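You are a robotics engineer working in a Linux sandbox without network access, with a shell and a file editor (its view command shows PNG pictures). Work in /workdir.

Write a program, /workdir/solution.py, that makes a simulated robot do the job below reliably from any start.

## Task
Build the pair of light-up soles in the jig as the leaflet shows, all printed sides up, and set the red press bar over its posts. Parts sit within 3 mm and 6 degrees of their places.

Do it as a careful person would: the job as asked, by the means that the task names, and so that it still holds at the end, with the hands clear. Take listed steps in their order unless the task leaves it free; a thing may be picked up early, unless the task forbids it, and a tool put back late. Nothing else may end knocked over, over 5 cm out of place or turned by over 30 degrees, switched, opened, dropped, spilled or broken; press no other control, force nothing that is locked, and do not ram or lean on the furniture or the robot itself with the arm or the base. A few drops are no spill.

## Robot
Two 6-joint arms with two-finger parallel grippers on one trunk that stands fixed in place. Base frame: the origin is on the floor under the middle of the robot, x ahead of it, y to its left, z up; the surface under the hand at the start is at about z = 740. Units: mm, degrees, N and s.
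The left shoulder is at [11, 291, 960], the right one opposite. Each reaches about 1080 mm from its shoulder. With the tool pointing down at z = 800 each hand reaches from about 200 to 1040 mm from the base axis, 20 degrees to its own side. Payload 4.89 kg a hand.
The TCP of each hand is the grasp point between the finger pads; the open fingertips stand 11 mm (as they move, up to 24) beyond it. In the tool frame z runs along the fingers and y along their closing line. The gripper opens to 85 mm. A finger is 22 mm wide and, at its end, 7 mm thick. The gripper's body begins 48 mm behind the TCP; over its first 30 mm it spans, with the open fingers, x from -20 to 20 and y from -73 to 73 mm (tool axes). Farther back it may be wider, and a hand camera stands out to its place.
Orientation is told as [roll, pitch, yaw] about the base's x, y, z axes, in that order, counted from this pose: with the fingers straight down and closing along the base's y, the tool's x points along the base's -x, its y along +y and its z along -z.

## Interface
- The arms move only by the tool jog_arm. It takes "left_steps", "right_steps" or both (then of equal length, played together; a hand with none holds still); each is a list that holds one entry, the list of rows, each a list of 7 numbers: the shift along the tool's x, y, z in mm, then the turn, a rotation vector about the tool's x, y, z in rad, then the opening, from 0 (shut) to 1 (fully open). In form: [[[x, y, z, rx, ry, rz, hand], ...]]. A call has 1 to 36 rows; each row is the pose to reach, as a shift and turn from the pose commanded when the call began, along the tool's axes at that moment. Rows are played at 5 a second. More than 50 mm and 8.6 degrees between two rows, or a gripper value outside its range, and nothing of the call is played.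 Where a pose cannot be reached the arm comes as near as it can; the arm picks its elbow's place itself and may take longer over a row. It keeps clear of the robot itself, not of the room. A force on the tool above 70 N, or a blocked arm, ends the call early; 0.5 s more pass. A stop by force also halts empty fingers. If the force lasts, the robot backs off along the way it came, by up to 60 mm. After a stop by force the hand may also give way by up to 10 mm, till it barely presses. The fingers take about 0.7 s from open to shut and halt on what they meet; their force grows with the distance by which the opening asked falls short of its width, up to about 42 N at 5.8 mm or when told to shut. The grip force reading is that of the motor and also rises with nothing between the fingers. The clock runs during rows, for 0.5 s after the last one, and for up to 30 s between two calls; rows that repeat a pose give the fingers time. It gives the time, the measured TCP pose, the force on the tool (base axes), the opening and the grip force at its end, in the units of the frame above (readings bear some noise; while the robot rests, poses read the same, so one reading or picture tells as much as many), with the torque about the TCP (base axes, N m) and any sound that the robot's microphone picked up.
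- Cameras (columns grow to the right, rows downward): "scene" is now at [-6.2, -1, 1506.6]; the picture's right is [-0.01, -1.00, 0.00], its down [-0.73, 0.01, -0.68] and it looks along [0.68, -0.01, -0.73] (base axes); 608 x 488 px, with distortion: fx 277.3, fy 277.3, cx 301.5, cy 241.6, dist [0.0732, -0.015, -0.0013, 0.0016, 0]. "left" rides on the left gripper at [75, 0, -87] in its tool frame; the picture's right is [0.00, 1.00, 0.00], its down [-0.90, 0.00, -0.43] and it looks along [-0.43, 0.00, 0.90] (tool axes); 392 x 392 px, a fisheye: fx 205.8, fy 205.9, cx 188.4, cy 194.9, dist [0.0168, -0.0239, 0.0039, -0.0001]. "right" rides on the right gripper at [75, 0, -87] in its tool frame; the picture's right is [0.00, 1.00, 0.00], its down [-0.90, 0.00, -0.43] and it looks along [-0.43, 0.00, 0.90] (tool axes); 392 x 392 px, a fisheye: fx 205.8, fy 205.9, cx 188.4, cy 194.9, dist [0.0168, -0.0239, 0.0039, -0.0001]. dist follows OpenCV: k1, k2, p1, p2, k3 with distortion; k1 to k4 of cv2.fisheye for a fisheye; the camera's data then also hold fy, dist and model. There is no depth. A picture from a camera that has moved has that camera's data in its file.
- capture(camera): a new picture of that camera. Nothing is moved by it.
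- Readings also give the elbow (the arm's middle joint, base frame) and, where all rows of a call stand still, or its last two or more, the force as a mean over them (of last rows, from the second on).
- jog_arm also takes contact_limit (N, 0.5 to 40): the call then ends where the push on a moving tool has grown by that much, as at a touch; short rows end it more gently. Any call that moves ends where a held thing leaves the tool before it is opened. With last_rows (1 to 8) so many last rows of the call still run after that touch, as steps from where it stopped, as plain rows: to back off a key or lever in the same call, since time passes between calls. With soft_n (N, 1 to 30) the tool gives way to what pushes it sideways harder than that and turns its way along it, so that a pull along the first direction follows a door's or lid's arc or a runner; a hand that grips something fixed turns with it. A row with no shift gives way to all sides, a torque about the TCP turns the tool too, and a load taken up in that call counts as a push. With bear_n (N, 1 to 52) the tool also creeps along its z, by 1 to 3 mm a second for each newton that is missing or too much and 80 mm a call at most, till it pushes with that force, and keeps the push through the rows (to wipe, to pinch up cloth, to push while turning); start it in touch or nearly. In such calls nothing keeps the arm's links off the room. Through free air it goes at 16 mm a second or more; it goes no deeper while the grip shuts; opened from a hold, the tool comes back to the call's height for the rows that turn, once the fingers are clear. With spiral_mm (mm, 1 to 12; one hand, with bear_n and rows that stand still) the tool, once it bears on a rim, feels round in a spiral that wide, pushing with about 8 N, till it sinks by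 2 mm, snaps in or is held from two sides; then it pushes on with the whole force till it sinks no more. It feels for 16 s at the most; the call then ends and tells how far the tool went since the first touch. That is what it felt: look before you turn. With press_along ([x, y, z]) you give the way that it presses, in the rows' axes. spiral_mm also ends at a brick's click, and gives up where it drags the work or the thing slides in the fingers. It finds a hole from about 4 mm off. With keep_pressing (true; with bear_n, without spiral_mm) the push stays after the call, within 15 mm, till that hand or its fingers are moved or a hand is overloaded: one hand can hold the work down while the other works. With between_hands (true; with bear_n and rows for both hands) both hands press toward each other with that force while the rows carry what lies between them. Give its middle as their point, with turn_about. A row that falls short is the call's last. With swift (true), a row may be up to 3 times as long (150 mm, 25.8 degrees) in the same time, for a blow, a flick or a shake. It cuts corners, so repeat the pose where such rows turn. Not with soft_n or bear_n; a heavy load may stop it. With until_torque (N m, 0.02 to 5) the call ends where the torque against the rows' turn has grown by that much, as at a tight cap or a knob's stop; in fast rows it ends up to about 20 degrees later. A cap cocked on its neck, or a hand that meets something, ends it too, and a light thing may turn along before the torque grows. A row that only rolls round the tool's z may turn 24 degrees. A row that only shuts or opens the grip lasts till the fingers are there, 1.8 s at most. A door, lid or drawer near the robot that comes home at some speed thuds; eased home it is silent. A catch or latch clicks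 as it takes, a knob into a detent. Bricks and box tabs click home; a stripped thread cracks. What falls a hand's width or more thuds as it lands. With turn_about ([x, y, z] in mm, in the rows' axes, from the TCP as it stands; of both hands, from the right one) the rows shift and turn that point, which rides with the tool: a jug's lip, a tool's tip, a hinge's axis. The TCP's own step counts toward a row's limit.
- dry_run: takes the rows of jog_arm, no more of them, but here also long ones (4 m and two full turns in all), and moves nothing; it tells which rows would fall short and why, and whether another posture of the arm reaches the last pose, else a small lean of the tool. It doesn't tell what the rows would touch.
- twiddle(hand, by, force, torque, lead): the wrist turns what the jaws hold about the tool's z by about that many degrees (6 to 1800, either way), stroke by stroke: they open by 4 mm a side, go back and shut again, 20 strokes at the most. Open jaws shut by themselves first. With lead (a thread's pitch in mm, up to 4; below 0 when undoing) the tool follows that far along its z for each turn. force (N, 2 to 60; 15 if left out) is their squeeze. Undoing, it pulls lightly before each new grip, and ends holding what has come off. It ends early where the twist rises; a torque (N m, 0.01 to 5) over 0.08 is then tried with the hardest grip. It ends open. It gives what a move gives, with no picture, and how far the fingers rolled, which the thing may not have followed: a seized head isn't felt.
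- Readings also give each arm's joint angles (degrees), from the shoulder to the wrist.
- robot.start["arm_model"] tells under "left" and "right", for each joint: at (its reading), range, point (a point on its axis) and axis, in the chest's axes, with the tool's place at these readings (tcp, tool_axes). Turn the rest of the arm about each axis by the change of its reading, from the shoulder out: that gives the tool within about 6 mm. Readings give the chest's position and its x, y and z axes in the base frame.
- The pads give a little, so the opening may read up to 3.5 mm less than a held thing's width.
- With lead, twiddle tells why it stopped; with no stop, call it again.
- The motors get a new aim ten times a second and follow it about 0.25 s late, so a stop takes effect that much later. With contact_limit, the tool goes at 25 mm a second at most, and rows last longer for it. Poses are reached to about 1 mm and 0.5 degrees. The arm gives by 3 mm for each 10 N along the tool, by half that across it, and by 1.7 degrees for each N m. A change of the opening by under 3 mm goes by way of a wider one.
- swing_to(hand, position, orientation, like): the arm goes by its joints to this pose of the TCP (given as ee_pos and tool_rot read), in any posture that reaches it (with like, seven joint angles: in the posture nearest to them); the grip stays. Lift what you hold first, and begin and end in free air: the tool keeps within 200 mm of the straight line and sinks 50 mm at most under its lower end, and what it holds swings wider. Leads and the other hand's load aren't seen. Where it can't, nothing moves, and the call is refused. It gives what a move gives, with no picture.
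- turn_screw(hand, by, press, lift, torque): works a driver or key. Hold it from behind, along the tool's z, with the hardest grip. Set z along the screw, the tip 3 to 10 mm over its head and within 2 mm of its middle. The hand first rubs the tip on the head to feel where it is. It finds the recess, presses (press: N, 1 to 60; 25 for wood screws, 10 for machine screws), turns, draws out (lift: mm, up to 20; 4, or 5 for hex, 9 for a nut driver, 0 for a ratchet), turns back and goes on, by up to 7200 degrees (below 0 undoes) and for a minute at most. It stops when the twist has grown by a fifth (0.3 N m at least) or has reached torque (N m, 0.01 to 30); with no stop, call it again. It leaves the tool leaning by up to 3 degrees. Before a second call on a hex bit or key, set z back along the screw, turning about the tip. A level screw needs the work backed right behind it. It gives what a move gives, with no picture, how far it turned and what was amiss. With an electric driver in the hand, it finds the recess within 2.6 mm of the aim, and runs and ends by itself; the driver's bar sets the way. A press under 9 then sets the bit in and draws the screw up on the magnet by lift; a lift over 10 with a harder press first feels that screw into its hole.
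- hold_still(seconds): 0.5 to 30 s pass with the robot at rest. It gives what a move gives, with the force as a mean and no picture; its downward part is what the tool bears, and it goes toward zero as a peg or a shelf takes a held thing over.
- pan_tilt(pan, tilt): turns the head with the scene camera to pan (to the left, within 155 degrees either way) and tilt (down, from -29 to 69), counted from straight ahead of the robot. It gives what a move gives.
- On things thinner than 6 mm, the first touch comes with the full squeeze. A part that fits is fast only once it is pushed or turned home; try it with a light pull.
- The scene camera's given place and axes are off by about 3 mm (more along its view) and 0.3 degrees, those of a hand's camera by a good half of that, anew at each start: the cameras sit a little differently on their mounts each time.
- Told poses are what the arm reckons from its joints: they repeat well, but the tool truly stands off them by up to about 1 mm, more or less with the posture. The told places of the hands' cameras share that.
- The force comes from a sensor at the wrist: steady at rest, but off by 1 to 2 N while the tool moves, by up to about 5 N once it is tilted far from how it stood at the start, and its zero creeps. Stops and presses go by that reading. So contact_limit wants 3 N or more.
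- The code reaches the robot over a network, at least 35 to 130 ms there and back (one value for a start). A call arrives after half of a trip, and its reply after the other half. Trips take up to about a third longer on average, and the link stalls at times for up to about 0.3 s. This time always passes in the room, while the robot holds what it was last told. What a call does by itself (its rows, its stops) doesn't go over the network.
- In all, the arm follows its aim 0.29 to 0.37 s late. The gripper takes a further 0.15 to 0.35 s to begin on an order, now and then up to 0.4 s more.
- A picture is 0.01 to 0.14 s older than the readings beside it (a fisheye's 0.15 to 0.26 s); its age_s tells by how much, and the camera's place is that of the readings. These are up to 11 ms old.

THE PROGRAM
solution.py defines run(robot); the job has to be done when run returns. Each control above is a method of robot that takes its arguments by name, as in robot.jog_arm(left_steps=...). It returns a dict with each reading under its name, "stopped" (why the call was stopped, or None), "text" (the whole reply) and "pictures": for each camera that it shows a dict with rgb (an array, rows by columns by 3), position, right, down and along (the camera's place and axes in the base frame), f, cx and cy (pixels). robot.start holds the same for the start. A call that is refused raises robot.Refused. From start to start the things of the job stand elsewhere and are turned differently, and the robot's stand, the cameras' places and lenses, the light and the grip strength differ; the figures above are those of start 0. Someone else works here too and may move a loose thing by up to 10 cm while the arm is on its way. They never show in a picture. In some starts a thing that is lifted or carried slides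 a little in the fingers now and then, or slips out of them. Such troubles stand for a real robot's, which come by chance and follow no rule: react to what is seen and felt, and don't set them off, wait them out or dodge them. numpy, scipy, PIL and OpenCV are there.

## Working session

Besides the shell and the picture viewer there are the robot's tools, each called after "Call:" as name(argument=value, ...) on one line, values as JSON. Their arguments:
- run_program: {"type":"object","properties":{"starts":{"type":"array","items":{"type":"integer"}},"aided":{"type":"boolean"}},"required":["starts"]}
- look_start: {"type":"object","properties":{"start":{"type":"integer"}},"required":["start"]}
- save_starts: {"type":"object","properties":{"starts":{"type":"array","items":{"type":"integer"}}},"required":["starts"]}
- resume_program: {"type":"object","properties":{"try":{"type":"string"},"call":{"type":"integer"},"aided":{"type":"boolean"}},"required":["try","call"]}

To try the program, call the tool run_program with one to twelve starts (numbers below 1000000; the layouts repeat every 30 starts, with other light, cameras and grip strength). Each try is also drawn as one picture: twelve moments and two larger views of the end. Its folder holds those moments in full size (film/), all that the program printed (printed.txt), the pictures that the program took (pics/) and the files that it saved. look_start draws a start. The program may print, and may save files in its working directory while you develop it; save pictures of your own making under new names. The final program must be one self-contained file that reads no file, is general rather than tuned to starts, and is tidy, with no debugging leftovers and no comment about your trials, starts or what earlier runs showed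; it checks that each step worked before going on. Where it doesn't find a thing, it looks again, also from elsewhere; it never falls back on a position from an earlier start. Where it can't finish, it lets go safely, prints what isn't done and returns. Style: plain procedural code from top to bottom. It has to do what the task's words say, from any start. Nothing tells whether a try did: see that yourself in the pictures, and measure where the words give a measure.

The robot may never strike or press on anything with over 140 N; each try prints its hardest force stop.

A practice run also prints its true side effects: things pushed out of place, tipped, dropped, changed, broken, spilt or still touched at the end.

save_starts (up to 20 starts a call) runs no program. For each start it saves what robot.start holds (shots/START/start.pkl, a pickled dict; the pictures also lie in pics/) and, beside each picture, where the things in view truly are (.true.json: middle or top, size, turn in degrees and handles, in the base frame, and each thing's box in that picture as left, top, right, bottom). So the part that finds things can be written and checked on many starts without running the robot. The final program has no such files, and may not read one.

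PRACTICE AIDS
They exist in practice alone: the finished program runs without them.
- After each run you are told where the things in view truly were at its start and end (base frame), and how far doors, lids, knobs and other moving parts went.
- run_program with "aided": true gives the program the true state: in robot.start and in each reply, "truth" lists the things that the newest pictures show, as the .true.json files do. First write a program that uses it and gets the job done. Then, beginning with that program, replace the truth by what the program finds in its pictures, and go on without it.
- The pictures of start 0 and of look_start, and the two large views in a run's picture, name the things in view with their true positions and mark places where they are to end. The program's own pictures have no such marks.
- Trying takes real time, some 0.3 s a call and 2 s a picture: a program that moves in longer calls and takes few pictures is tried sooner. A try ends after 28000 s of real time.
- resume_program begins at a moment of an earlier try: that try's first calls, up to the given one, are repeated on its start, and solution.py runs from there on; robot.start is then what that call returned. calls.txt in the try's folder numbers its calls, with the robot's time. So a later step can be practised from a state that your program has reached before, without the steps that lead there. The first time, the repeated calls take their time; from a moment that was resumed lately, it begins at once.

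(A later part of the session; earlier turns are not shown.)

```bash
cd /workdir && cat src/d_find.py
```

```text
# ---------------------------------------------------------------- finding things

WORK_LOW, WORK_HIGH = np.array([330.0, -620.0]), np.array([1110.0, 800.0])
LEAST_SCORE, FAIR_SCORE = 0.3, 0.45
LEAST_QUALITY, FAIR_QUALITY, GOOD_QUALITY = 0.45, 0.55, 0.72
# How far the numbers of a pose may be off: for a thing on its usual support, and for one that may
# lie on anything.
LYING, ANYHOW = (8, 8, 0.7, 10, 0.3, 0.3), (8, 8, 10, 10, 8, 8)


def usual_base(kind):
    """How high over the table a loose part lies: the thin layers lie on rests."""
    return REST_TOP if kind in THIN else 0.0


def table_outline(view):
    """The hull of the table's top in the base frame."""
    grid = ground_grid(WORK_LOW - 100, WORK_HIGH + 100, TABLE, 5.0)
    blue = (sample(colour_layer(view, 'table'), project(view, grid)) > 0.5).astype(np.uint8)
    _, labels, stats, _ = cv2.connectedComponentsWithStats(cv2.erode(blue, np.ones((3, 3), np.uint8)))
    if len(stats) < 2:
        return cv2.convexHull(grid[..., :2].reshape(-1, 2).astype(np.float32))
    return cv2.convexHull(grid[labels == 1 + stats[1:, cv2.CC_STAT_AREA].argmax(), :2].astype(np.float32))


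def on_table(rig, point, margin=0.0):
    return cv2.pointPolygonTest(rig['table'], (float(point[0]), float(point[1])), True) >= margin


def survey(rig):
    """Take the arms out of the way and a new picture of the whole table. The jig, once a hand has
    measured it, shows how far the head camera is off."""
    for hand in SIDES:
        park(rig, hand)
    picture = rig['robot'].capture(camera='scene')['pictures']['scene']
    view = make_view(picture)
    view['camera'][:2, 3] += rig['head_shift']
    hide_leaflet(view, rig['leaflet'])
    for hand in SIDES:
        hide_hand(view, tcp(rig, hand))
    rig.update(overview=view, spots={}, set_down=[])
    return view


def find_fixtures(rig):
    """Find the jig, the leaflet and the table with the head camera. Gives the jig's rough pose."""
    for pan, tilt in ((8, 46), (-12, 42), (28, 42)):
        for hand in SIDES:
            park(rig, hand)
        rig['reading'] = rig['robot'].pan_tilt(pan=pan, tilt=tilt)
        rig['reading'] = rig['robot'].hold_still(seconds=0.5)
        view = survey(rig)
        jig_score, jig = detect(view, 'jig', WORK_LOW, WORK_HIGH, 4.0, count=1)[0]
        if jig_score > 0.55:
            score, leaflet = detect(view, 'leaflet', jig[:2] + [100, -400], jig[:2] + [500, 400], 5.0, count=1)[0]
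            rig['table'] = table_outline(view)
            rig['leaflet'] = leaflet if score > 0.55 else None
            hide_leaflet(view, rig['leaflet'])
            return jig
    return None


def calibrate(rig, hand, rough):
    """Measure the jig as this arm reckons it, and how the camera truly sits on the hand: from views
    with the wrist at three turns, and a touch that tells the height of the jig's top."""
    park(rig, other(hand))
    above = np.r_[rough[:2], TRAVEL + 25, rough[3], 0, 0]
    while not feasible(rig, hand, above):
        above = drawn_in(rig, hand, above, 10)
    views = []
    for turn in np.array([-85, 85, 0]) * SIDES[hand]:
        travel(rig, hand, above + [0, 0, 0, turn, 0, 0], opening=FULL_OPENING, rest=3)
        views.append(look(rig, hand))
    model = edge_model('jig')
    guess = detect(views[-1], 'jig', rough[:2] - 60, rough[:2] + 60, 2.5, count=1)[0][1]
    jig, quality = fit(views[-1:], model, guess, (8, 8, 3, 5, 0.3, 0.3), reaches=(8, 6, 4, 2.5))
    if quality < LEAST_QUALITY:
        return False
    spots = [within(jig, [x, y, TRAVEL - TABLE]) for x, y in ((-40, 0), (-75, 0), (-5, 104 * SIDES[hand]))]
    spot = next((np.r_[s[:4], 0, 0] for s in spots if feasible(rig, hand, np.r_[s[:4], 0, 0])), None)
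    if spot is None:
        return False
    top = TABLE + HEIGHT['jig'] + tip_reach(5)
    travel(rig, hand, lifted(spot, top + 12), opening=5, rest=2)
    touched = not touch_down(rig, hand, top - 5, force=3.0, step=2.0)
    jig[2] = tcp(rig, hand)[2] - tip_reach(5) - HEIGHT['jig']
    rise(rig, hand)
    values, quality = fit(views, model, np.r_[jig[:4], 0, 0], (8, 8, 0.02, 5, 0.1, 0.1),
                          mount_spread=(3, 3, 4, 0.4, 0.4, 0.4), reaches=(8, 6, 4, 2.5, 1.5, 1.5))
    if not touched or abs(jig[2] - TABLE) > 3 or quality < LEAST_QUALITY:
        return False
    rig['jig'][hand], rig['mount'][hand] = np.r_[values[:4], 0, 0], values[6:]
    return True


def seat_in_jig(rig, kind, side):
    """Where a part belongs, in the jig's frame. What goes into an outsole follows that outsole."""
    if kind == 'press bar':
        return np.array([POST_X, 0, CAVITY_FLOOR + OUTSOLE_FLOOR + HEIGHT['midsole'] + HEIGHT['insole'], 90, 0, 0])
    cavity = np.array([0, SIDES[side] * CAVITY_Y, CAVITY_FLOOR, 0, 0, 0])
    if kind == 'outsole':
        return cavity
    outsole = rig['outsoles'].get(side, cavity)
    if kind in INSERTS:
        return within(outsole, [POCKETS[kind][0], POCKETS[kind][1] * SIDES[side], POCKET_FLOOR])
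    return within(outsole, [0, 0, OUTSOLE_FLOOR + (HEIGHT['midsole'] if kind == 'insole' else 0)])


def seat(rig, hand, kind, side):
    """Where a part belongs, as this arm reckons it."""
    return within(rig['jig'][hand], seat_in_jig(rig, kind, side))


def is_over_jig(rig, pose):
    return bool((np.abs(relative(rig['jig']['left'], pose)[:2]) < (98, 128)).all())


def ground_under(rig, pose):
    """How high over the table a loose insert lies at a place: on an outsole's floor, on the jig, or not at all."""
    x, y = relative(rig['jig']['left'], pose)[:2]
    if cv2.pointPolygonTest(sole_outline('left', 3.0, CAVITY_Y)[0].astype(np.float32), (x, abs(y)), False) > 0:
        return CAVITY_FLOOR + OUTSOLE_FLOOR
    return HEIGHT['jig'] * is_over_jig(rig, pose)


def is_built_in(rig, kind, pose):
    """Whether a find is merely a part that is in place already."""
    return any(np.linalg.norm(seat(rig, 'left', done, side)[:2] - pose[:2]) < (22 if kind in SOLES else 12)
               for done, side in rig['done'] if done == kind)


def loose_matches(rig, view, kind, low, high, cell):
    """Matches of a part's pattern that may be loose parts of that kind, the best first."""
    matches = detect(view, kind, low, high, cell, usual_base(kind), count=7)
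    if kind == 'arch support' and rig['astray'] and view['model'] == 'fisheye':
        matches += [(score - 0.2, pose) for score, pose in detect(view, 'arch outline', low, high, cell, 15.0)
                    if score > 0.66 and is_over_jig(rig, pose)]
    return [(score, pose) for score, pose in sorted(matches, key=lambda match: -match[0])
            if score > LEAST_SCORE and on_table(rig, pose, -10) and not is_built_in(rig, kind, pose)]


def spots(rig, kind):
    """The places in the last survey that are still to be looked at for a part of this kind."""
    if kind not in rig['spots']:
        rig['spots'][kind] = [pose for _, pose in loose_matches(rig, rig['overview'], kind, WORK_LOW, WORK_HIGH, 3.0)]
    return rig['spots'][kind]


def nearer_hand(point):
    return 'left' if point[1] > 0 else 'right'


def places_to_look(rig, kind):
    """Where a loose part may lie, and as what it would show: first what is known, then what the head
    camera shows anew, then what the hand cameras see on a tour over the table."""
    guises = (kind, 'tread') if kind == 'outsole' else (kind,)
    if spots(rig, kind):
        yield kind, spots(rig, kind).pop(0)
    survey(rig)
    for guise in guises + guises:
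        for _ in range(2 if guise == kind else 3):
            if spots(rig, guise):
                yield guise, spots(rig, guise).pop(0)
    if rig['astray']:
        yield kind, rig['jig']['left']
        for guise, (x, y), sign in itertools.product(guises * (kind in SOLES), ((20, 100), (POST_X, 150)), (1, -1)):
            yield guise, within(rig['jig']['left'], [x, sign * y, 0])
    tour = [(*carry(rig['jig']['left'], [x, y, 0])[:2], TRAVEL) for y in (70, -70) for x in (-45, 45)]
    tour += [(x, y, TRAVEL + 150) for y in (500, 200, -100, -400) for x in (520, 820)]
    for x, y, z in tour:
        view = look_down_on(rig, nearer_hand((x, y)), (x, y), z)
        span = np.array([1.0, 0.7]) * (z - TABLE)
        for guise in guises:
            for _, pose in loose_matches(rig, view, guise, (x, y) - span, (x, y) + span, 2.0)[:3]:
                yield guise, pose


def on_sight_line(view, pose, z):
    """The pose at another height that shows at the same place in the view."""
    eye = view['camera'][:3, 3]
    return np.r_[eye + (pose[:3] - eye) * (z - eye[2]) / (pose[2] - eye[2]), pose[3:]]


def find_leaning(rig, view, kind, near, radius):
    """Find a sole that leans against a post near a point, by its pattern on slopes that fall away from
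    the post's top. Gives its side and its pose, or None."""
    best = LEAST_QUALITY + 0.05, None
    for y in (-POST_Y, POST_Y):
        top, matches = within(rig['jig']['left'], [POST_X, y, POST_TOP]), []
        if np.linalg.norm(top[:2] - near[:2]) > radius:
            continue
        for yaw in range(0, 360, 30):
            slope = frame(*top[:3], yaw, 0, 47) @ frame(0, 0, -TABLE)
            tilted = dict(view, camera=np.linalg.inv(slope) @ view['camera'])
            score, guess = detect(tilted, kind, (-75, -50), (75, 0), 4.0, count=1)[0]
            matches.append((score, numbers(slope @ frame(*guess))))
        for (_, guess), side, turn in itertools.product(
                sorted(matches, key=lambda match: -match[0])[:4], SIDES, (0, 180)):
            pose, quality = fit([view], edge_model(kind, side), within(guess, [0, 0, 0, turn]),
                                np.full(6, 10.0), reaches=(12, 8, 6, 4, 2.5, 1.5, 1.5))
            if quality > best[0] and np.abs(pose[4:]).max() > 12 and 0 < pose[2] - TABLE < POST_TOP:
                best = quality, (side, pose)
    return best[1]


def identify(rig, view, kind, near, radius=130.0):
    """Find a loose part round a point in a hand's view. Gives its side and its pose, or None."""
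    sides = list(SIDES) if kind in SOLES else ['left']
    pads = PAD_HEIGHT if kind == 'press bar' else 0.0
    turns = {'insole': (0, 180), 'tread': (0, 180), 'light module': (0, 45, 90, 135)}.get(kind, (0,))
    matches = loose_matches(rig, view, kind, near[:2] - radius, near[:2] + radius, 1.5 if kind in INSERTS else 2.5)
    matches = [match for match in matches if match[0] > FAIR_SCORE]
    matches.sort(key=lambda match: np.linalg.norm(match[1][:2] - near[:2]) / 600 - match[0]
                 - 0.5 * (rig['astray'] and is_over_jig(rig, match[1])))
    for _, guess in matches[:3]:
        best = FAIR_QUALITY, None, None
        ground = TABLE - pads * is_overturned(view, kind, guess)
        usual = ground_under(rig, on_sight_line(view, guess, TABLE + 15)) if kind in INSERTS else usual_base(kind)
        for spread, bases in ((LYING, {usual, 0.0}), (ANYHOW, (5.0, 15.0, 28.0))):
            for base, side, turn in itertools.product(bases, sides, turns):
                start = on_sight_line(view, guess, ground + base) + [0, 0, 0, turn, 0, 0]
                model = edge_model(kind, side, where='jig' if base > 10 else 'table')
                pose, quality = fit([view], model, start, spread)
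                lowest = carry(pose, at_height(footprint(kind)[0], 0))[:, 2].min()
                if quality > best[0] and -3 - pads < lowest - TABLE < 40 and np.abs(pose[4:]).max() < 35:
                    best = quality, side, pose
            # An insert is too small to show a slight tilt; on the table it counts as level if that fits at all.
            if best[0] > (FAIR_QUALITY if kind in INSERTS and not usual else GOOD_QUALITY):
                break
            best = best[0] + (0.08 if best[1] else 0), *best[1:]
        if best[1] is not None and (kind != 'tread' or is_overturned(view, kind, best[2])):
            return best[1:]
    return find_leaning(rig, view, kind, near, radius) if rig['astray'] and kind in SOLES else None


def find_blotch(rig, view, kind, near):
    """The patch of a part's colour round a point, whatever way the part lies. Gives the pose of its
    middle, x along its length, and its breadth; or None."""
    outline = footprint(kind)[0].astype(np.float32)
    radius = outline.max() + 70
    grid = ground_grid(near[:2] - radius, near[:2] + radius, TABLE + 20, 1.0)
    shown = (sample(colour_layer(view, COLOUR[kind]), project(view, grid)) > 0.5).astype(np.uint8)
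    for operation, size in ((cv2.MORPH_CLOSE, 7), (cv2.MORPH_OPEN, 5)):
        shown = cv2.morphologyEx(shown, operation, np.ones((size, size), np.uint8))
    blotches = []
    count, labels = cv2.connectedComponents(shown)
    for label in range(1, count):
        middle, size, angle = cv2.minAreaRect(np.argwhere(labels == label).astype(np.float32))
        pose = np.r_[grid[0, 0, :2] + middle, TABLE + 20, angle + 90 * (size[1] > size[0]), 0, 0]
        if not 0.25 < size[0] * size[1] / cv2.contourArea(outline) < 2.2 or not on_table(rig, pose):
            continue
        # Outside the white outsoles, shadows are as black as an arch support, so its pattern has to match too.
        shaped = kind != 'arch support' or ground_under(rig, pose) > HEIGHT['jig'] or any(
            score > 0.55 for score, _ in loose_matches(rig, view, kind, pose[:2] - 12, pose[:2] + 12, 1.5))
        if shaped and not is_built_in(rig, kind, pose):
            blotches.append(dict(pose=pose, breadth=min(size) + 1.0))
    return min(blotches, key=lambda blotch: np.linalg.norm(blotch['pose'][:2] - near[:2]), default=None)
```

```bash
cd /workdir && cat src/e_work.py
```

```text
# ---------------------------------------------------------------- grasping

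# Where the fingers may take a part, the best first: how far along it, and its width there.
THICK_GRIPS = [(-28.0, 58.5), (38.0, 73.0), (-55.0, 59.0)]
THIN_GRIPS = [(-28.0, 50.7), (38.0, 65.0), (-55.0, 51.2)]
GRIPS = {'outsole': THICK_GRIPS, 'tread': THICK_GRIPS, 'midsole': THIN_GRIPS, 'insole': THIN_GRIPS,
         'light module': [(0.0, 22.0)], 'arch support': [(0.0, 16.0)], 'toe cushion': [(0.0, 34.0)],
         'press bar': [(0.0, 28.0), (32.0, 28.0)]}
# The height of the fingertips over a held part's underside.
TIPS = {'outsole': 9.0, 'tread': 7.0, 'light module': 7.0, 'arch support': 6.5, 'toe cushion': 7.0, 'midsole': 3.0,
        'insole': 0.5, 'press bar': 11.0}
LOAD = {'outsole': 120.0, 'tread': 120.0, 'midsole': 115.0, 'insole': 115.0, 'press bar': 115.0}
SQUEEZE = 7.0
TIPPING = 52.0  # the turn after which a part that stood on its edge falls flat
MOST_TRIES = 6  # to take a part from one place
DETOUR = 30.0  # the cost of a grasp after which the part has to be set down and taken anew
# A finger's thickness and half its width, by the height over its tip.
FINGER = ([0, 8, 9, 36, 45, 60], [7.5, 7.5, 13.5, 13.5, 31, 31], [11, 11, 11, 11, 14, 20])


def grips_on(kind):
    """The ways to set the fingers on a part: their place and turn on it, its width there, whether it
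    can be seated so, and a cost. Some reach less far down or stand aside, for a part in a tight spot."""
    if kind not in INSERTS:
        for (rank, (along, width)), turn, higher in itertools.product(
                enumerate(GRIPS[kind]), (0, 180), (0,) if kind in THIN else (0, 14.0 - TIPS[kind])):
            yield np.array([along, 0, higher, turn]), width, True, 6 * rank + 2 * higher
        return
    for turn, aside in itertools.product(range(0, 360, 15), (0, 4, -4, 8, -8)):
        square = kind == 'toe cushion' or turn % 180 == 0
        width = GRIPS[kind][0][1] if square else np.ptp(footprint(kind)[0] @ frame(0, 0, 0, turn)[:2, 1])
        seatable = square and not aside
        cost = DETOUR * (not seatable) + abs(aside) + (0 if square else 3 + abs(wrap(turn, 90)) / 4)
        yield within([0, 0, 0, turn], [aside, 0, 0])[:4], width, seatable, cost


def grip_in_part(kind, spot, width, lean):
    """The hand's pose in the part's frame. A leaning hand has the lowest corner of its pads near
    the part's middle."""
    if not lean:
        return within(spot, [0, 0, TIPS[kind] + tip_reach(width)])
    corner = within(spot, [2.5 * np.sign(lean), 0, 2.5, 0, lean])
    return within(corner, [-11 * np.sign(lean), 0, tip_reach(width)])


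def grasp_pose(rig, hand, kind, pose, grip):
    """The hand's pose for a grip. It leans with a long part that lies aslant."""
    if kind in INSERTS or np.abs(pose[4:]).max() < 4:
        pose = np.r_[pose[:2], carry(pose, [grip[0], 0, 0])[2], pose[3], 0, 0]
    return unwound(rig, hand, within(pose, grip))


def room_map(view, kind, side, pose):
    """A function that gives the distance of points from whatever lies on the table round a part."""
    grid = ground_grid(pose[:2] - 130, pose[:2] + 130, TABLE, 1.0)
    others = ((colour_layer(view, 'table') < 0.3) & (view['clear'] > 0)).astype(np.uint8)
    outline = footprint(kind, side, 1.5)[0]
    for piece in np.array_split(np.argsort(outline[:, 0]), 6 if kind in SOLES else 1):
        ends = np.abs(outline[:, 0] - outline[piece, 0].mean()) <= np.ptp(outline[piece, 0]) / 2 + 5
        cover(view, others, carry(pose, np.vstack([at_height(outline[ends], z) for z in (0, HEIGHT[kind])])))
    taken = cv2.morphologyEx(sample(others, project(view, grid), cv2.INTER_NEAREST), cv2.MORPH_OPEN,
                             np.ones((3, 3), np.uint8))
    room = cv2.distanceTransform(1 - taken, cv2.DIST_L2, 5) - cv2.distanceTransform(taken, cv2.DIST_L2, 5)
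    return lambda points: sample(room, (points[None, :, :2] - grid[0, 0, :2])[..., ::-1])[0]


def obstacles(rig, hand):
    """Points on the upper edges of the jig, its posts and the parts built in."""
    jig = rig['jig'][hand]
    clouds = [carry(jig, at_height(box_outline(100, 130, 8)[0], HEIGHT['jig']))]
    for y, z in itertools.product((-POST_Y, POST_Y), (POST_TOP, POST_TOP - 15, POST_TOP - 30)):
        clouds.append(carry(jig, at_height(box_outline(5, 5, 5, (POST_X, y))[0], z)))
    for kind, side in rig['done']:
        for grow in (0, -3.3) if kind == 'outsole' else (0,):
            clouds.append(carry(seat(rig, hand, kind, side), at_height(footprint(kind, side, grow)[0], HEIGHT[kind])))
    return np.vstack(clouds)


def clearance(points, pose, opening):
    """The least distance of the points from the gripper and from the space between its fingers."""
    local = carry(relative(pose, np.zeros(6)), points)
    x, y, z = np.abs(local[:, 0]), np.abs(local[:, 1]), local[:, 2] + tip_reach(opening)
    thickness, half_width = (np.interp(z, FINGER[0], sizes) for sizes in FINGER[1:])
    fingers = np.where(z > -0.5, np.maximum(x - half_width, y - opening / 2 - thickness), np.inf)
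    body = np.linalg.norm(local[:, None] - OPEN_HAND[:2, :3], axis=2) - OPEN_HAND[:2, 3] - 3
    return min(fingers.min(), body.min())


def seating_pose(rig, hand, kind, side, held, width):
    """The hand's pose that puts the held part into its seat, or None if the arm can't reach it.
    `held` is the part's pose in the hand's frame."""
    place, options = seat(rig, hand, kind, side), []
    for turn in range(0, 360, SYMMETRY.get(kind, 360)):
        pose = hand_for(place + [0, 0, 0, turn, 0, 0], held)
        if feasible(rig, hand, pose, hand_balls(width, LOAD.get(kind, 0))):
            pose = unwound(rig, hand, pose)
            awkward = abs(wrap(pose[3] - place[3])) if kind != 'press bar' else abs(posture(rig, hand, pose)[1])
            options.append((awkward, pose))
    return min(options, key=lambda option: option[0])[1] if options else None


def hand_for(place, held):
    """The hand's pose that brings the held part to the place, with the fingertips level."""
    pose = numbers(frame(*place) @ np.linalg.inv(frame(*held)))
    pose[5] = 0.0
    return pose + np.r_[place[:3] - within(pose, held)[:3], 0, 0, 0]


def failures_at(rig, pose):
    """How often a hand has been at about this pose in vain."""
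    return sum(np.linalg.norm(failed[:2] - pose[:2]) < 12 and abs(wrap(failed[3] - pose[3])) < 20
               for failed in rig['failed_grasps'])


def plan_grasp(rig, kind, side, pose, room=None, overturned=False, limit=np.inf):
    """The best way to take a part that belongs on this side, at a cost under the limit, or None. A
    direct grasp can put it into its seat, or hand it over if it is upside down; after any other it
    has to be set down where it is easier to take."""
    fixed = {hand: obstacles(rig, hand) for hand in SIDES}
    # The tilt of an arch support can't be seen in the fingers, so it goes to its seat only from the flat table.
    level = kind != 'arch support' or (pose[2] < TABLE + 5 and np.abs(pose[4:]).max() < 4)
    best = None
    for (spot, width, seatable, cost), hand in itertools.product(sorted(grips_on(kind), key=lambda g: g[3]), SIDES):
        if cost >= limit:
            break
        for lean in (0, 10, -10, 18, -18, 26, 34, 42) if kind in INSERTS and not spot[:2].any() else (0,):
            grip = grip_in_part(kind, spot, width, lean)
            goal = grasp_pose(rig, hand, kind, pose, grip)
            if feasible(rig, hand, goal, hand_balls(width + 9), FULL_STRETCH - 3 if lean else EASY_STRETCH):
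                break
        else:
            continue
        direct = seatable and level and not lean and (overturned or seating_pose(
            rig, hand, kind, side, relative(grip, np.zeros(6)), width) is not None)
        length, wrist = posture(rig, hand, goal)
        cost += DETOUR * (seatable and not direct) + abs(lean) / 4 + abs(wrist) / 60
        cost += length / 100 + max(0, length - 770) / 10 + 30 * abs((frame(*pose) @ frame(*spot))[2, 1])
        cost += 25 * failures_at(rig, goal)
        for play, risk in ((4.5, 0), (2.5, 6)):
            opening = width + 2 * play
            space = clearance(fixed[hand], goal, opening) if cost + risk < limit else 0.0
            if space < 1.0:
                continue
            if room is not None:
                tips = [(x, s * y, -tip_reach(width)) for x in (-11, -4, 4, 11) for s in (1, -1)
                        for y in (opening / 2, opening / 2 + (13 if kind in THIN else 7))]
                space = min(space, room(carry(goal, tips)).min())
            risk += 2 * np.clip(5 - space, 0, 5) + 20 * np.clip(1 - space, 0, 4)
            if cost + risk < limit:
                limit = cost + risk
                best = dict(hand=hand, grip=grip, width=width, opening=opening, direct=direct, cost=limit)
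    return best


def tries_at(rig, pose):
    """How often a part at about this place has been tried in this step."""
    return sum(np.linalg.norm(tried[:2] - pose[:2]) < 10 for tried in rig['tried'])


def is_holding(rig, hand, width):
    return width - 3.7 < gap(rig, hand) < width + 2.0


def grasp(rig, find):
    """Take a part as planned. Gives its pose in the hand's frame, or None with the hand empty."""
    hand, kind, pose, grip, width = (find[key] for key in ('hand', 'kind', 'pose', 'grip', 'width'))
    goal = grasp_pose(rig, hand, kind, pose, grip)
    top = carry(pose, at_height(footprint(kind)[0], HEIGHT[kind]))[:, 2].max()
    hover = max(TABLE + 34, top + 10) - (goal[2] - tip_reach(width))
    if not travel(rig, hand, lifted(goal, goal[2] + hover), opening=find['opening'], rest=3):
        rig['failed_grasps'].append(goal)
        return None
    view, model = look(rig, hand), edge_model(kind, find['side'], where='jig' if pose[2] > TABLE + 6 else 'table')
    tilt = 0.2 if kind not in THIN and np.abs(pose[4:]).max() < 1 else 2.0
    pose, _ = fit([find['view'], view], model, pose, (3, 3, 4, 3, tilt, tilt), reaches=(5, 3, 2, 1.5))
    if fit([view], model, pose, np.full(6, 0.2), reaches=(1.5,))[1] < LEAST_QUALITY - 0.1:
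        rig['failed_grasps'].append(goal)
        return None
    if kind == 'toe cushion':
        pose[3] = goal[3] - grip[3]
    goal = grasp_pose(rig, hand, kind, pose, grip)
    move(rig, hand, lifted(goal, goal[2] + hover - 3), step=3.0)
    if touch_down(rig, hand, goal[2], step=3.0) or tcp(rig, hand)[2] < goal[2] + 1.5:
        move(rig, hand, opening=width - SQUEEZE, rest=5)
        if is_holding(rig, hand, width):
            held = relative(tcp(rig, hand), pose)
            move(rig, hand, lifted(rig['aim'][hand], goal[2] + 15), step=5.0)
            if is_holding(rig, hand, width):
                return held
            rig['astray'] = True
        set_opening(rig, hand, find['opening'])
    rig['failed_grasps'].append(goal)
    rise(rig, hand)
    return None


def measure_held(rig, hand, kind, side, held, view):
    """The part's pose in the hand's frame, or None if it isn't seen there. The pads set an insert
    straight; any part may have slid along them or swung between them."""
    model = edge_model(kind, side, where='hand')
    in_hand = dict(view, camera=np.linalg.inv(frame(*tcp(rig, hand))) @ view['camera'])
    if kind in INSERTS:
        yaw = held[3] if kind == 'toe cushion' else held[3] - wrap(held[3], 180)
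        held, sway = np.array([held[0], 0, held[2], yaw, held[4], 0]), (0.3, 0.1)
    else:
        sway = 2.0, 3.0
    sat, quality = fit([in_hand], model, held, (0.6, sway[0], 0.25, sway[1], 0.3, 0.3), reaches=(3, 2, 1.5, 1.5))
    if quality > GOOD_QUALITY:
        return sat
    swing = 0.3 if kind == 'arch support' else 5.0  # its two round ends are all that shows, and they tell no tilt
    spread = 3, sway[0], 2, sway[1], swing, 1
    fits = [fit([in_hand], model, held + [x, 0, z, 0, 0, 0], spread, reaches=(6, 4, 2.5, 1.5))
            for x, z in ((0, 0), (-4, 0), (4, 0), (0, -4))]
    slid, slid_quality = max(fits, key=lambda entry: entry[1])
    if max(quality, slid_quality) < LEAST_QUALITY - 0.1:
        return None
    return slid if slid_quality > quality + 0.15 else sat


# ---------------------------------------------------------------- seating

# How far over its seat a part first meets the edge of its recess, or the bar its posts.
ENTRY = {'outsole': 5.0, 'light module': 5.0, 'arch support': 5.0, 'toe cushion': 5.0, 'midsole': 10.0,
         'insole': 3.0, 'press bar': 20.5}
# How far each number of the pose of an outsole or the bar may be from that of its seat.
PLAY = (2.5, 2.5, 2.0, 3, 1.5, 3.5)


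def measure_outsole(rig, hand, side, view):
    """Note how the outsole lies in its cavity, which leaves it some play."""
    filled = [kind for kind in INSERTS if (kind, side) in rig['done']]
    guess = within(rig['jig'][hand], rig['outsoles'].get(side, seat_in_jig(rig, 'outsole', side)))
    pose, quality = fit([view], edge_model('outsole', side, filled), guess, (1, 1, 0.15, 1, 0.1, 0.1),
                        reaches=(2.5, 1.5, 1.5))
    if quality > LEAST_QUALITY:
        found = relative(rig['jig'][hand], pose)
        rig['outsoles'][side] = np.r_[found[:2], CAVITY_FLOOR, found[3], 0, 0]


def wiggle(rig, hand, radius, turn, force):
    """Bear down lightly and feel round in a spiral, rocking about the vertical, and come back."""
    shares = np.r_[np.linspace(0.3, 1, 12), np.ones(6), 0.6, 0.3, 0, 0]
    angles = np.arange(len(shares)) * 2 * np.pi / 7.5
    offsets = np.array([(radius * np.cos(a), radius * np.sin(a), 0, turn * np.sin(0.6 * a), 0, 0) for a in angles])
    move(rig, hand, *(rig['aim'][hand] + shares[:, None] * offsets), bear_n=force)


def insert(rig, kind, side, hand, held, width):
    """Bring the held part into its seat. True once it is as deep as the fingers let it go."""
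    load = LOAD.get(kind, 0)
    for _ in range(3):
        goal = seating_pose(rig, hand, kind, side, held, width)
        if goal is None or not is_holding(rig, hand, width):
            return False
        hover = lifted(goal, goal[2] + ENTRY[kind] + (20 if kind in INSERTS else 10))
        if np.linalg.norm(rig['aim'][hand][:2] - goal[:2]) < 10:
            move(rig, hand, lifted(rig['aim'][hand], hover[2]), hover, step=8.0, rest=2)
        else:
            travel(rig, hand, hover, load, rest=2)
        if not is_holding(rig, hand, width):
            return False
        view = look(rig, hand)
        held = measure_held(rig, hand, kind, side, held, view)
        if held is None:
            return False
        if kind in INSERTS:
            outline = footprint(kind, grow=2.0)[0]
            cover(view, view['clear'], carry(within(tcp(rig, hand), held),
                                             np.vstack([at_height(outline, z) for z in (0, HEIGHT[kind])])))
            measure_outsole(rig, hand, side, view)
        goal = seating_pose(rig, hand, kind, side, held, width)
        if goal is None:
            return False
        tips = relative(held, [0, 0, -tip_reach(width)])[2]
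< truncated lines 275-386 >
...  touch_down(rig, hand, TABLE + 10, force=3.0, step=3.0)
    if roll:
        move(rig, hand, rig['aim'][hand] + [0, 0, 3, 0, 0, 0])
    set_opening(rig, hand, width + (7 if roll else 16))
    here = rig['aim'][hand]
    move(rig, hand, np.r_[carry(here, [0, 0, 60 if roll else 15]), here[3:]], step=4.0)
    if roll:
        move(rig, hand, np.r_[here[:2], TRAVEL, here[3], 0, 0])
    rig['set_down'].append((*place[:2], LOAD.get(kind, 20) + 15))
    return place


def nudge(rig, kind, pose):
    """Push a part that is hemmed in a little way into the open, a long one at an end, with the back of a
    finger that passes low beside it or just over the jig or an outsole's rim. Gives the part's new place,
    or None."""
    ground, ways = ground_under(rig, pose), []
    stations, push = ((0,), 12.0) if kind in INSERTS else ((-55, 48), 25.0)
    levels = [level for level in (ground + 2, HEIGHT['jig'] + 1, RIM_TOP + 0.8)
              if ground < level < pose[2] - TABLE + HEIGHT[kind] - 1]
    for hand in SIDES:
        walls = obstacles(rig, hand)
        walls = walls[walls[:, 2] > TABLE + ground + 2]
        for along, yaw, level in itertools.product(stations, range(0, 360, 10), levels):
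            spot = carry(pose, [along, 0, 0])
            line = unwound(rig, hand, np.r_[spot[:2], rig['jig'][hand][2] + level + tip_reach(2), yaw, 0, 0])
            x, y, _ = carry(relative(line, pose), at_height(footprint(kind)[0], 0)).T
            behind = y[np.abs(x) < 11].min() - 8.5
            start, end, place = (np.r_[carry(line, [0, y, 0]), line[3:]] for y in (behind - 7, behind + push, push))
            before, after = (np.linalg.norm(walls[:, :2] - at[:2], axis=1).min() for at in (spot, place))
            if after > before and feasible(rig, hand, start, hand_balls(2)) \
                    and min(clearance(walls, start, 2), clearance(walls, end, 2)) > 1:
                cost = level / 3 - after + 15 * failures_at(rig, start) + np.abs(posture(rig, hand, start)).sum() / 100
                ways.append((cost, hand, start, end, np.r_[pose[:2] + place[:2] - spot[:2], TABLE, pose[3:]]))
    if not ways:
        return None
    _, hand, start, end, place = min(ways, key=lambda way: way[0])
    rig['failed_grasps'].append(start)
    park(rig, other(hand))
    travel(rig, hand, lifted(start, start[2] + 28), opening=2, rest=2)
    if touch_down(rig, hand, start[2], force=3.0) or tcp(rig, hand)[2] < start[2] + 0.7:
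        move(rig, hand, end, step=3.0, contact_limit=4.0)
        move(rig, hand, (start + rig['aim'][hand]) / 2)
    rise(rig, hand)
    return place


def salvage(rig, kind, pose, breadth):
    """Take a part that leans or lies in no known way, feeling for the ground, and lay it on the table. One
    that stands on its edge is tipped there, an insert held by its ends. Gives the part's new place, or None."""
    on_edge = breadth < min(GRIPS[kind][0][1], 21)
    if kind in SOLES:
        grounds = pose[2] + 1.5, max(pose[2], TABLE + RIM_TOP) + 1.5
    else:
        grounds = TABLE + is_over_jig(rig, pose) * (1.5 + (HEIGHT['jig'] if kind in INSERTS else RIM_TOP)),
    holds = ((0, False), (0, True)) if kind in INSERTS else ((0, False), (35, False), (-35, False))
    ways = []
    for hand, turn, (along, by_ends), ground in itertools.product(SIDES, (0, 180), holds, grounds):
        span = 2 * INSERTS[kind][0] if by_ends else breadth
        opening = min(span + 13, FULL_OPENING)
        low = unwound(rig, hand, within(lifted(pose, ground), [along, 0, tip_reach(opening), turn + 90 * by_ends]))
        if feasible(rig, hand, low, hand_balls(opening)) and clearance(obstacles(rig, hand), low, opening) > 1:
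            cost = np.abs(posture(rig, hand, low)).sum() + 10 * abs(along) + 500 * (by_ends != on_edge) + 40 * ground
            ways.append((cost + 200 * failures_at(rig, low), hand, low, by_ends, span, opening))
    if not ways or tries_at(rig, pose) == MOST_TRIES - 1:
        return nudge(rig, kind, pose)
    _, hand, low, by_ends, span, opening = min(ways, key=lambda way: way[0])
    park(rig, other(hand))
    travel(rig, hand, lifted(low, TRAVEL + 15 * (kind in SOLES)), opening=opening)
    move(rig, hand, lifted(low, low[2] + (65 if kind in SOLES else 45)), step=15.0)
    touch_down(rig, hand, low[2] - 1, force=3.0)
    move(rig, hand, rig['aim'][hand] + [0, 0, 3.5 + tip_reach(span) - tip_reach(opening), 0, 0, 0])
    move(rig, hand, opening=0.0, rest=7)
    width = gap(rig, hand)
    if not 2 < width < span + 3:
        rig['failed_grasps'].append(low)
        set_opening(rig, hand, opening)
        rise(rig, hand)
        return None
    move(rig, hand, rig['aim'][hand] + [0, 0, 15, 0, 0, 0], step=5.0)
    held = relative(within([0, 0, 15, 0, TIPPING * (on_edge and by_ends)], [0, 0, tip_reach(width)]), np.zeros(6))
    upright = on_edge if kind == 'press bar' else kind == 'outsole' and width < HEIGHT[kind] + 5
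    return set_down(rig, hand, kind, open_sides(rig, kind)[0], np.r_[pose[:2], TABLE, low[3:]], held,
                    gap(rig, hand) if kind in SOLES else width, TIPPING * upright)


def turn_over(rig, giver, kind, held, width):
    """Pass a part that is upside down to the other hand, the two facing each other in the air.
    Gives that hand, the part's pose in it and its width there; or the same of the first hand if the
    other one didn't get hold of it."""
    taker = other(giver)
    along = relative(held, np.zeros(6))[0]
    along, new_width = max(GRIPS[kind], key=lambda grip: abs(grip[0] - along))
    heading, turn, tilt = -45.0 * SIDES[giver], 0.0, (90.0, 0.0)
    if kind == 'light module':
        new_width, turn, tilt = 2 * INSERTS[kind][0], 90.0 * SIDES[giver], (0.0, 90.0 * SIDES[giver])
    offer = np.array([*HAND_OVER * [1, SIDES[giver], 1], heading, -90, 0])
    part = frame(*offer) @ frame(*held)
    pads = PAD_HEIGHT if kind == 'press bar' else 0.0
    depth = pads + min(HEIGHT[kind] + 1, 9)
    take = np.r_[(part @ [along, 0, depth - tip_reach(new_width), 1])[:3], heading + turn, *tilt]
    outward = np.r_[frame(0, 0, 0, heading)[:3, 0], 0, 0, 0]
    near, away = take + 60 * outward, np.r_[(take + 170 * outward)[:4], 0, 0]
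    passed = (travel(rig, giver, np.r_[offer[:4], 0, 0], LOAD.get(kind, 0)) and move(rig, giver, offer)
              and travel(rig, taker, away, opening=new_width + 14) and move(rig, taker, near, rest=2)
              and move(rig, taker, take, step=5.0, contact_limit=6.0))
    if passed:
        move(rig, taker, opening=new_width - SQUEEZE, rest=6)
        passed = is_holding(rig, taker, new_width)
    if passed:
        set_opening(rig, giver, width + 12)
    else:
        set_opening(rig, taker, new_width + 14)
    if np.linalg.norm((rig['aim'][taker] - take)[:3]) < 169:
        move(rig, taker, near, step=10.0)
        move(rig, taker, away)
    move(rig, giver, np.r_[rig['aim'][giver][:3], heading, 0, 0])
    if not passed:
        park(rig, taker)
        return giver, held, width
    park(rig, giver)
    upright = part @ frame(0, 0, HEIGHT[kind] + pads, 0, 0, 180)
    return taker, numbers(np.linalg.inv(frame(*take)) @ upright), new_width


# ---------------------------------------------------------------- the job


def open_sides(rig, kind):
    """The sides on which a part of this kind is still missing. The one bar counts as the left."""
    return [side for side in (['left'] if kind == 'press bar' else SIDES) if (kind, side) not in rig['done']]


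def choose_side(rig, kind, pose):
    """The open seat that suits a part at this pose best, with an eye on the next part of its kind."""
    sides = open_sides(rig, kind)

    def cost(side, at):
        plan = plan_grasp(rig, kind, side, at)
        return plan['cost'] if plan else 100.0

    if len(sides) == 1:
        return sides[0]
    others = spots(rig, kind)[:1]
    return min(sides, key=lambda side: 100 * rig['balked'].count(side) + cost(side, pose) + sum(
        cost(rest, spot) for spot in others for rest in sides if rest != side))


def from_above(kind, pose):
    """The place of a sole that leans, at the height of its lower edge, and its breadth from above."""
    sine, cosine = abs(np.sin(np.radians(pose[5]))), np.cos(np.radians(pose[5]))
    (_, waist), (_, ball), _ = GRIPS[kind]
    place = np.r_[carry(pose, [0, 0, HEIGHT[kind] / 2])[:2], max(TABLE, pose[2] - sine * waist / 2), pose[3], 0, 0]
    return dict(pose=place, breadth=ball * cosine + HEIGHT[kind] * sine)


def inspect(rig, kind, rough):
    """Measure a loose part near a rough pose from above, with the hand that is to take it. Of a part
    that leans, lies in no known way or defies the grasps, it gives just the place and the breadth; of a
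    sole that is hemmed in, just the place."""
    side = 'left' if kind == 'tread' else choose_side(rig, kind, rough)
    plan = plan_grasp(rig, kind, side, rough, overturned=kind == 'tread')
    hand = plan['hand'] if plan else nearer_hand(rough)
    height = TRAVEL + (50 if kind == 'press bar' else 0)
    for _ in range(4):
        view = look_down_on(rig, hand, rough, height)
        found = identify(rig, view, kind, rough)
        blotch = find_blotch(rig, view, kind, rough) if rig['astray'] and not found and kind not in SOLES else None
        if blotch and np.linalg.norm(blotch['pose'][:2] - rough[:2]) >= 12:
            rough = blotch['pose']
            continue
        if blotch:
            return blotch
        if not found:  # glare may hide it from straight above
            view = look_down_on(rig, hand, rough[:2] + [-45, 45 * SIDES[hand]], height)
            found = identify(rig, view, kind, rough)
        if not found:
            return None
        side, pose = found
        if kind in SOLES and abs(pose[5]) > 20:
            return from_above(kind, pose)
        overturned = is_overturned(view, kind, pose)
        if kind not in SOLES:
            side = choose_side(rig, kind, pose)
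        if (kind, side) in rig['done'] and not overturned:
            return None
        room = room_map(view, kind, side, pose) if pose[2] < TABLE + 5 else None
        plan = plan_grasp(rig, kind, side, pose, room, overturned)
        if (plan and plan['hand'] != hand) or np.linalg.norm(pose[:2] - rough[:2]) > 30:
            hand, rough = plan['hand'] if plan else hand, pose
        elif kind not in SOLES and (not plan or tries_at(rig, pose) >= 2):
            return find_blotch(rig, view, kind, pose) or dict(pose=pose, breadth=GRIPS[kind][0][1])
        elif not plan:
            return dict(pose=pose)
        else:
            return dict(plan, kind=kind, side=side, pose=pose, view=view, overturned=overturned)
    return None


def search(rig, kind):
    """A loose part of this kind and the way to take it, or None if there is none to be found."""
    for guise, rough in places_to_look(rig, kind):
        find = inspect(rig, guise, rough)
        if find is not None and tries_at(rig, find['pose']) < MOST_TRIES:
            return find
    return None


def settle(rig, hand, kind, side, *views):
    """Note a part as done if it lies in its seat. If it doesn't, it may lie anywhere on the jig."""
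    seated = is_seated(rig, hand, kind, side, *views)
    if seated:
        rig['done'].append((kind, side))
    else:
        rig['astray'] = True
    return seated


def build_in(rig, kind, find):
    """Bring a part into its seat, or to where it is better to take; the hand ends empty. Gives the
    place at which to look for it if it isn't in its seat yet."""
    if 'breadth' in find:
        return salvage(rig, kind, find['pose'], find['breadth'])
    if 'hand' not in find:
        return nudge(rig, kind, find['pose'])
    hand, side, pose, width = (find[key] for key in ('hand', 'side', 'pose', 'width'))
    held = grasp(rig, find)
    if held is None:
        return pose
    balked = False
    if find['direct'] and find['overturned']:
        hand, held, width = turn_over(rig, hand, find['kind'], held, width)
        side = other(side) if kind in SOLES else side
    elif find['direct'] and insert(rig, kind, side, hand, held, width):
        let_go(rig, hand, width)
        if settle(rig, hand, kind, side, *([] if kind in THIN or kind in INSERTS else [look(rig, hand)])):
            return None
        rig['balked'].append(side)
        return seat(rig, hand, kind, side)
    elif find['direct'] and is_holding(rig, hand, width):
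        rig['balked'].append(side)
        balked = True
    place = set_down(rig, hand, kind, side, pose, held, width) if is_holding(rig, hand, width) else None
    if place is None:
        let_go(rig, hand, width + 4)
    # A part that has slipped out may have fallen into its seat, and a seat that balks may be filled.
    if (place is None or balked) and side in open_sides(rig, kind) and settle(rig, hand, kind, side):
        return place
    return rig['jig'][hand] if place is None else place


def do_step(rig, kind):
    """Bring every part of one kind into its seat. True if they are all there."""
    rig.update(tried=[], failed_grasps=[], balked=[], astray=False)
    for _ in range(20):
        find = search(rig, kind) if open_sides(rig, kind) else None
        if find is None:
            break
        rig['tried'].append(find['pose'])
        place = build_in(rig, kind, find)
        if place is not None:
            spots(rig, kind).insert(0, place)
    return all(settle(rig, nearer_hand(rig['jig']['left']), kind, side) for side in open_sides(rig, kind))


def take_bearings(rig):
    """Find the jig and measure it with both hands. That also shows how far the head camera is off."""
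    rough = find_fixtures(rig)
    if rough is None or not all(any(calibrate(rig, hand, rough) for _ in range(3)) for hand in SIDES):
        return False
    rig['head_shift'] = rig['jig']['left'][:2] - rough[:2]
    rig['overview']['camera'][:2, 3] += rig['head_shift']
    if rig['leaflet'] is not None:
        rig['leaflet'][:2] += rig['head_shift']
    return True


def run(robot):
    """Do the leaflet's steps in their order; a step that fails ends the work."""
    start = robot.start
    rig = dict(robot=robot, reading=start, aim={}, opening={hand: FULL_OPENING for hand in SIDES}, adrift=set(),
               shoulders={hand: np.add(start['chest position'], start['arm_model'][hand]['point'][0])
                          for hand in SIDES},
               mount={hand: np.zeros(6) for hand in SIDES}, head_shift=np.zeros(2), jig={}, leaflet=None,
               outsoles={}, done=[])
    for hand in SIDES:
        rig['aim'][hand] = tcp(rig, hand)
    if take_bearings(rig):
        for kind in STEPS:
            if not do_step(rig, kind):
                break
    else:
        print('The jig was not found.')
    for hand in SIDES:
        park(rig, hand)
    missing = [kind if kind == 'press bar' else f'{side} {kind}' for kind in STEPS for side in open_sides(rig, kind)]
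    print('Not done: ' + ', '.join(missing) if missing else 'Both soles are built and the press bar is on.')
```

```bash
cd /workdir && sed -n 272,390p src/e_work.py
```

```text
        if goal is None:
            return False
        tips = relative(held, [0, 0, -tip_reach(width)])[2]
        depth = ENTRY[kind] if kind == 'press bar' else min(ENTRY[kind], tips)
        bottom = goal[2] + ENTRY[kind] - depth
        deep_enough = bottom + np.clip(0.55 * depth, 1.5, 2.75)
        move(rig, hand, lifted(goal, goal[2] + ENTRY[kind] + 1.0), step=5.0, rest=1)
        move(rig, hand, rest=6 + int(depth / 2.5), bear_n=5.0)
        if tcp(rig, hand)[2] > bottom + 1.5 and is_holding(rig, hand, width):
            wiggle(rig, hand, 1.3, 0.6 if load else 1.5, 4.0)
        if tcp(rig, hand)[2] > deep_enough and is_holding(rig, hand, width):
            move(rig, hand, rest=3, bear_n=9.0, spiral_mm=3.0)
        if tcp(rig, hand)[2] <= deep_enough:
            return is_holding(rig, hand, width)
    return False


def let_go(rig, hand, width):
    """Open the fingers just enough, and draw them up from the part."""
    set_opening(rig, hand, width + 4.5)
    move(rig, hand, lifted(rig['aim'][hand], rig['aim'][hand][2] + 15), step=5.0, rest=2)


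def press_home(rig, hand, kind, side, lying):
    """Press a part down with the shut fingers, a thin layer at its toe and its heel, and feel how deep
    it lies. What stays up is rubbed in. True once it is down all over."""
    place = seat(rig, hand, kind, side)
    top = place[2] + HEIGHT[kind] + tip_reach(2)
    stations, down = (60, -62) if kind in THIN else (0,), 0
    for along in stations * 3:
        start, end = (np.r_[within(pose, [along, 0, 0])[:2], top + 20, place[3], 0, 0] for pose in (lying, place))
        if rig['aim'][hand][2] > top + 25:
            travel(rig, hand, start, opening=2, rest=3)
        elif not any(move(rig, hand, lifted(rig['aim'][hand], start[2]), start, step=25.0) for _ in range(2)):
            break
        touch_down(rig, hand, top - 3, force=5.0)
        if tcp(rig, hand)[2] > top + 1.0:
            move(rig, hand, lifted(end, rig['aim'][hand][2]), step=1.5, rest=2, bear_n=4.0)
            wiggle(rig, hand, 2.0, 0.0, 5.0)
        down = down + 1 if -2.0 < tcp(rig, hand)[2] - top <= 1.0 else 0
        if down == len(stations):
            break
    rise(rig, hand)
    return down == len(stations)


def is_seated(rig, hand, kind, side, *views):
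    """Whether a part lies in its seat. Views from beside an outsole or the bar tell its height; that of
    an insert or a thin layer is felt."""
    if kind in THIN and not feasible(rig, hand, within(seat(rig, hand, kind, side), [65, 0, 30])):
        hand = other(hand)
    place, model = seat(rig, hand, kind, side), edge_model(kind, side, where='seat')
    if kind == 'press bar':
        view = look_down_on(rig, hand, place, TRAVEL + 60)
    else:
        view = look_down_on(rig, hand, seat(rig, hand, 'outsole', side))
    if kind in THIN:
        face = carry(place, at_height(sole_outline(side, -6.0)[0], HEIGHT[kind]))
        lying, quality = fit([view], model, place + [0, 0, 3, 0, 0, 0], (5, 5, 3, 4, 3, 3), reaches=(8, 6, 4, 2.5, 1.5))
        return (colour_share(view, COLOUR[kind], face) > 0.7 and not is_overturned(view, kind, place)
                and press_home(rig, hand, kind, side, lying if quality > LEAST_QUALITY else place))
    lying, quality = fit([*views, view], model, place, (2, 2, 3, 3, 2, 0.5 if kind == 'press bar' else 2),
                         reaches=(4, 2.5, 1.5, 1.5))
    offset = np.abs(relative(place, lying))
    if quality < LEAST_QUALITY or is_overturned(view, kind, lying):
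        return False
    if kind in INSERTS:
        face = carry(place, at_height(footprint(kind, grow=-3.0)[0], HEIGHT[kind]))
        seated = (colour_share(view, 'purple', face) < 0.25  # the floor of an empty pocket is purple
                  and (offset[[0, 1, 3]] < (4, 4, 10)).all() and press_home(rig, hand, kind, side, lying))
    else:
        seated = (offset <= PLAY).all()
    if seated and kind != 'press bar':
        measure_outsole(rig, hand, side, view)
    return bool(seated)


def free_place(rig, hand, kind, side, pose, held, lean, extra):
    """A free place on the table, with `extra` room round it, where this hand can set the held part
    down and a hand can take it from for its seat. Gives the part's pose there, or None."""
    view = rig['overview']
    grid = ground_grid(WORK_LOW, WORK_HIGH, TABLE, 5.0)
    blue = (sample(colour_layer(view, 'table'), project(view, grid)) > 0.4).astype(np.uint8)
    for taken in rig['set_down']:
        blue[np.linalg.norm(grid[..., :2] - taken[:2], axis=-1) < taken[2]] = 0
    room = cv2.distanceTransform(np.pad(blue, 1), cv2.DIST_L2, 5)[1:-1, 1:-1] * 5.0
    need = max(LOAD.get(kind, 35), 35 + extra) + 25
    places = grid[::4, ::4][room[::4, ::4] > need]
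    cost = sum(np.linalg.norm(places[:, :2] - end[:2], axis=1) for end in (pose, rig['jig'][hand]))
    for place in places[np.argsort(cost)][:200]:
        for yaw in ((pose[3],) if lean else ()) + (rig['jig'][hand][3], 60, -60):
            there = np.r_[place, yaw, 0, 0]
            goal = hand_for(there, held)
            if feasible(rig, hand, goal, hand_balls(load=LOAD.get(kind, 0)), EASY_STRETCH - 10, 25) \
                    and clearance(obstacles(rig, hand), goal, FULL_OPENING) > 5 \
                    and plan_grasp(rig, kind, side, there, limit=11.0) is not None:
                return there
    return None


def set_down(rig, hand, kind, side, pose, held, width, roll=0.0):
    """Put the held part down on a free place of the table, from where it is taken anew. With the hand
    rolled, a part that stood on its edge falls flat there. Gives the place, or None if the part
    slipped out on the way."""
    place = free_place(rig, hand, kind, side, pose, held, abs(rig['aim'][hand][4]) > 5, 45.0 if roll else 0.0)
    if place is None:
        place = pose
    goal = hand_for(place, held)
    travel(rig, hand, lifted(goal, goal[2] + 30), LOAD.get(kind, 0))
    if roll and is_holding(rig, hand, width):
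        rolled = [rig['aim'][hand] + [0, 0, 10, 0, 0, sign * roll] for sign in (1, -1)]
        move(rig, hand, min(rolled, key=lambda way: posture(rig, hand, way)[0]))
    if not is_holding(rig, hand, width):
        return None
    touch_down(rig, hand, TABLE + 10, force=3.0, step=3.0)
    if roll:
        move(rig, hand, rig['aim'][hand] + [0, 0, 3, 0, 0, 0])
    set_opening(rig, hand, width + (7 if roll else 16))
    here = rig['aim'][hand]
```

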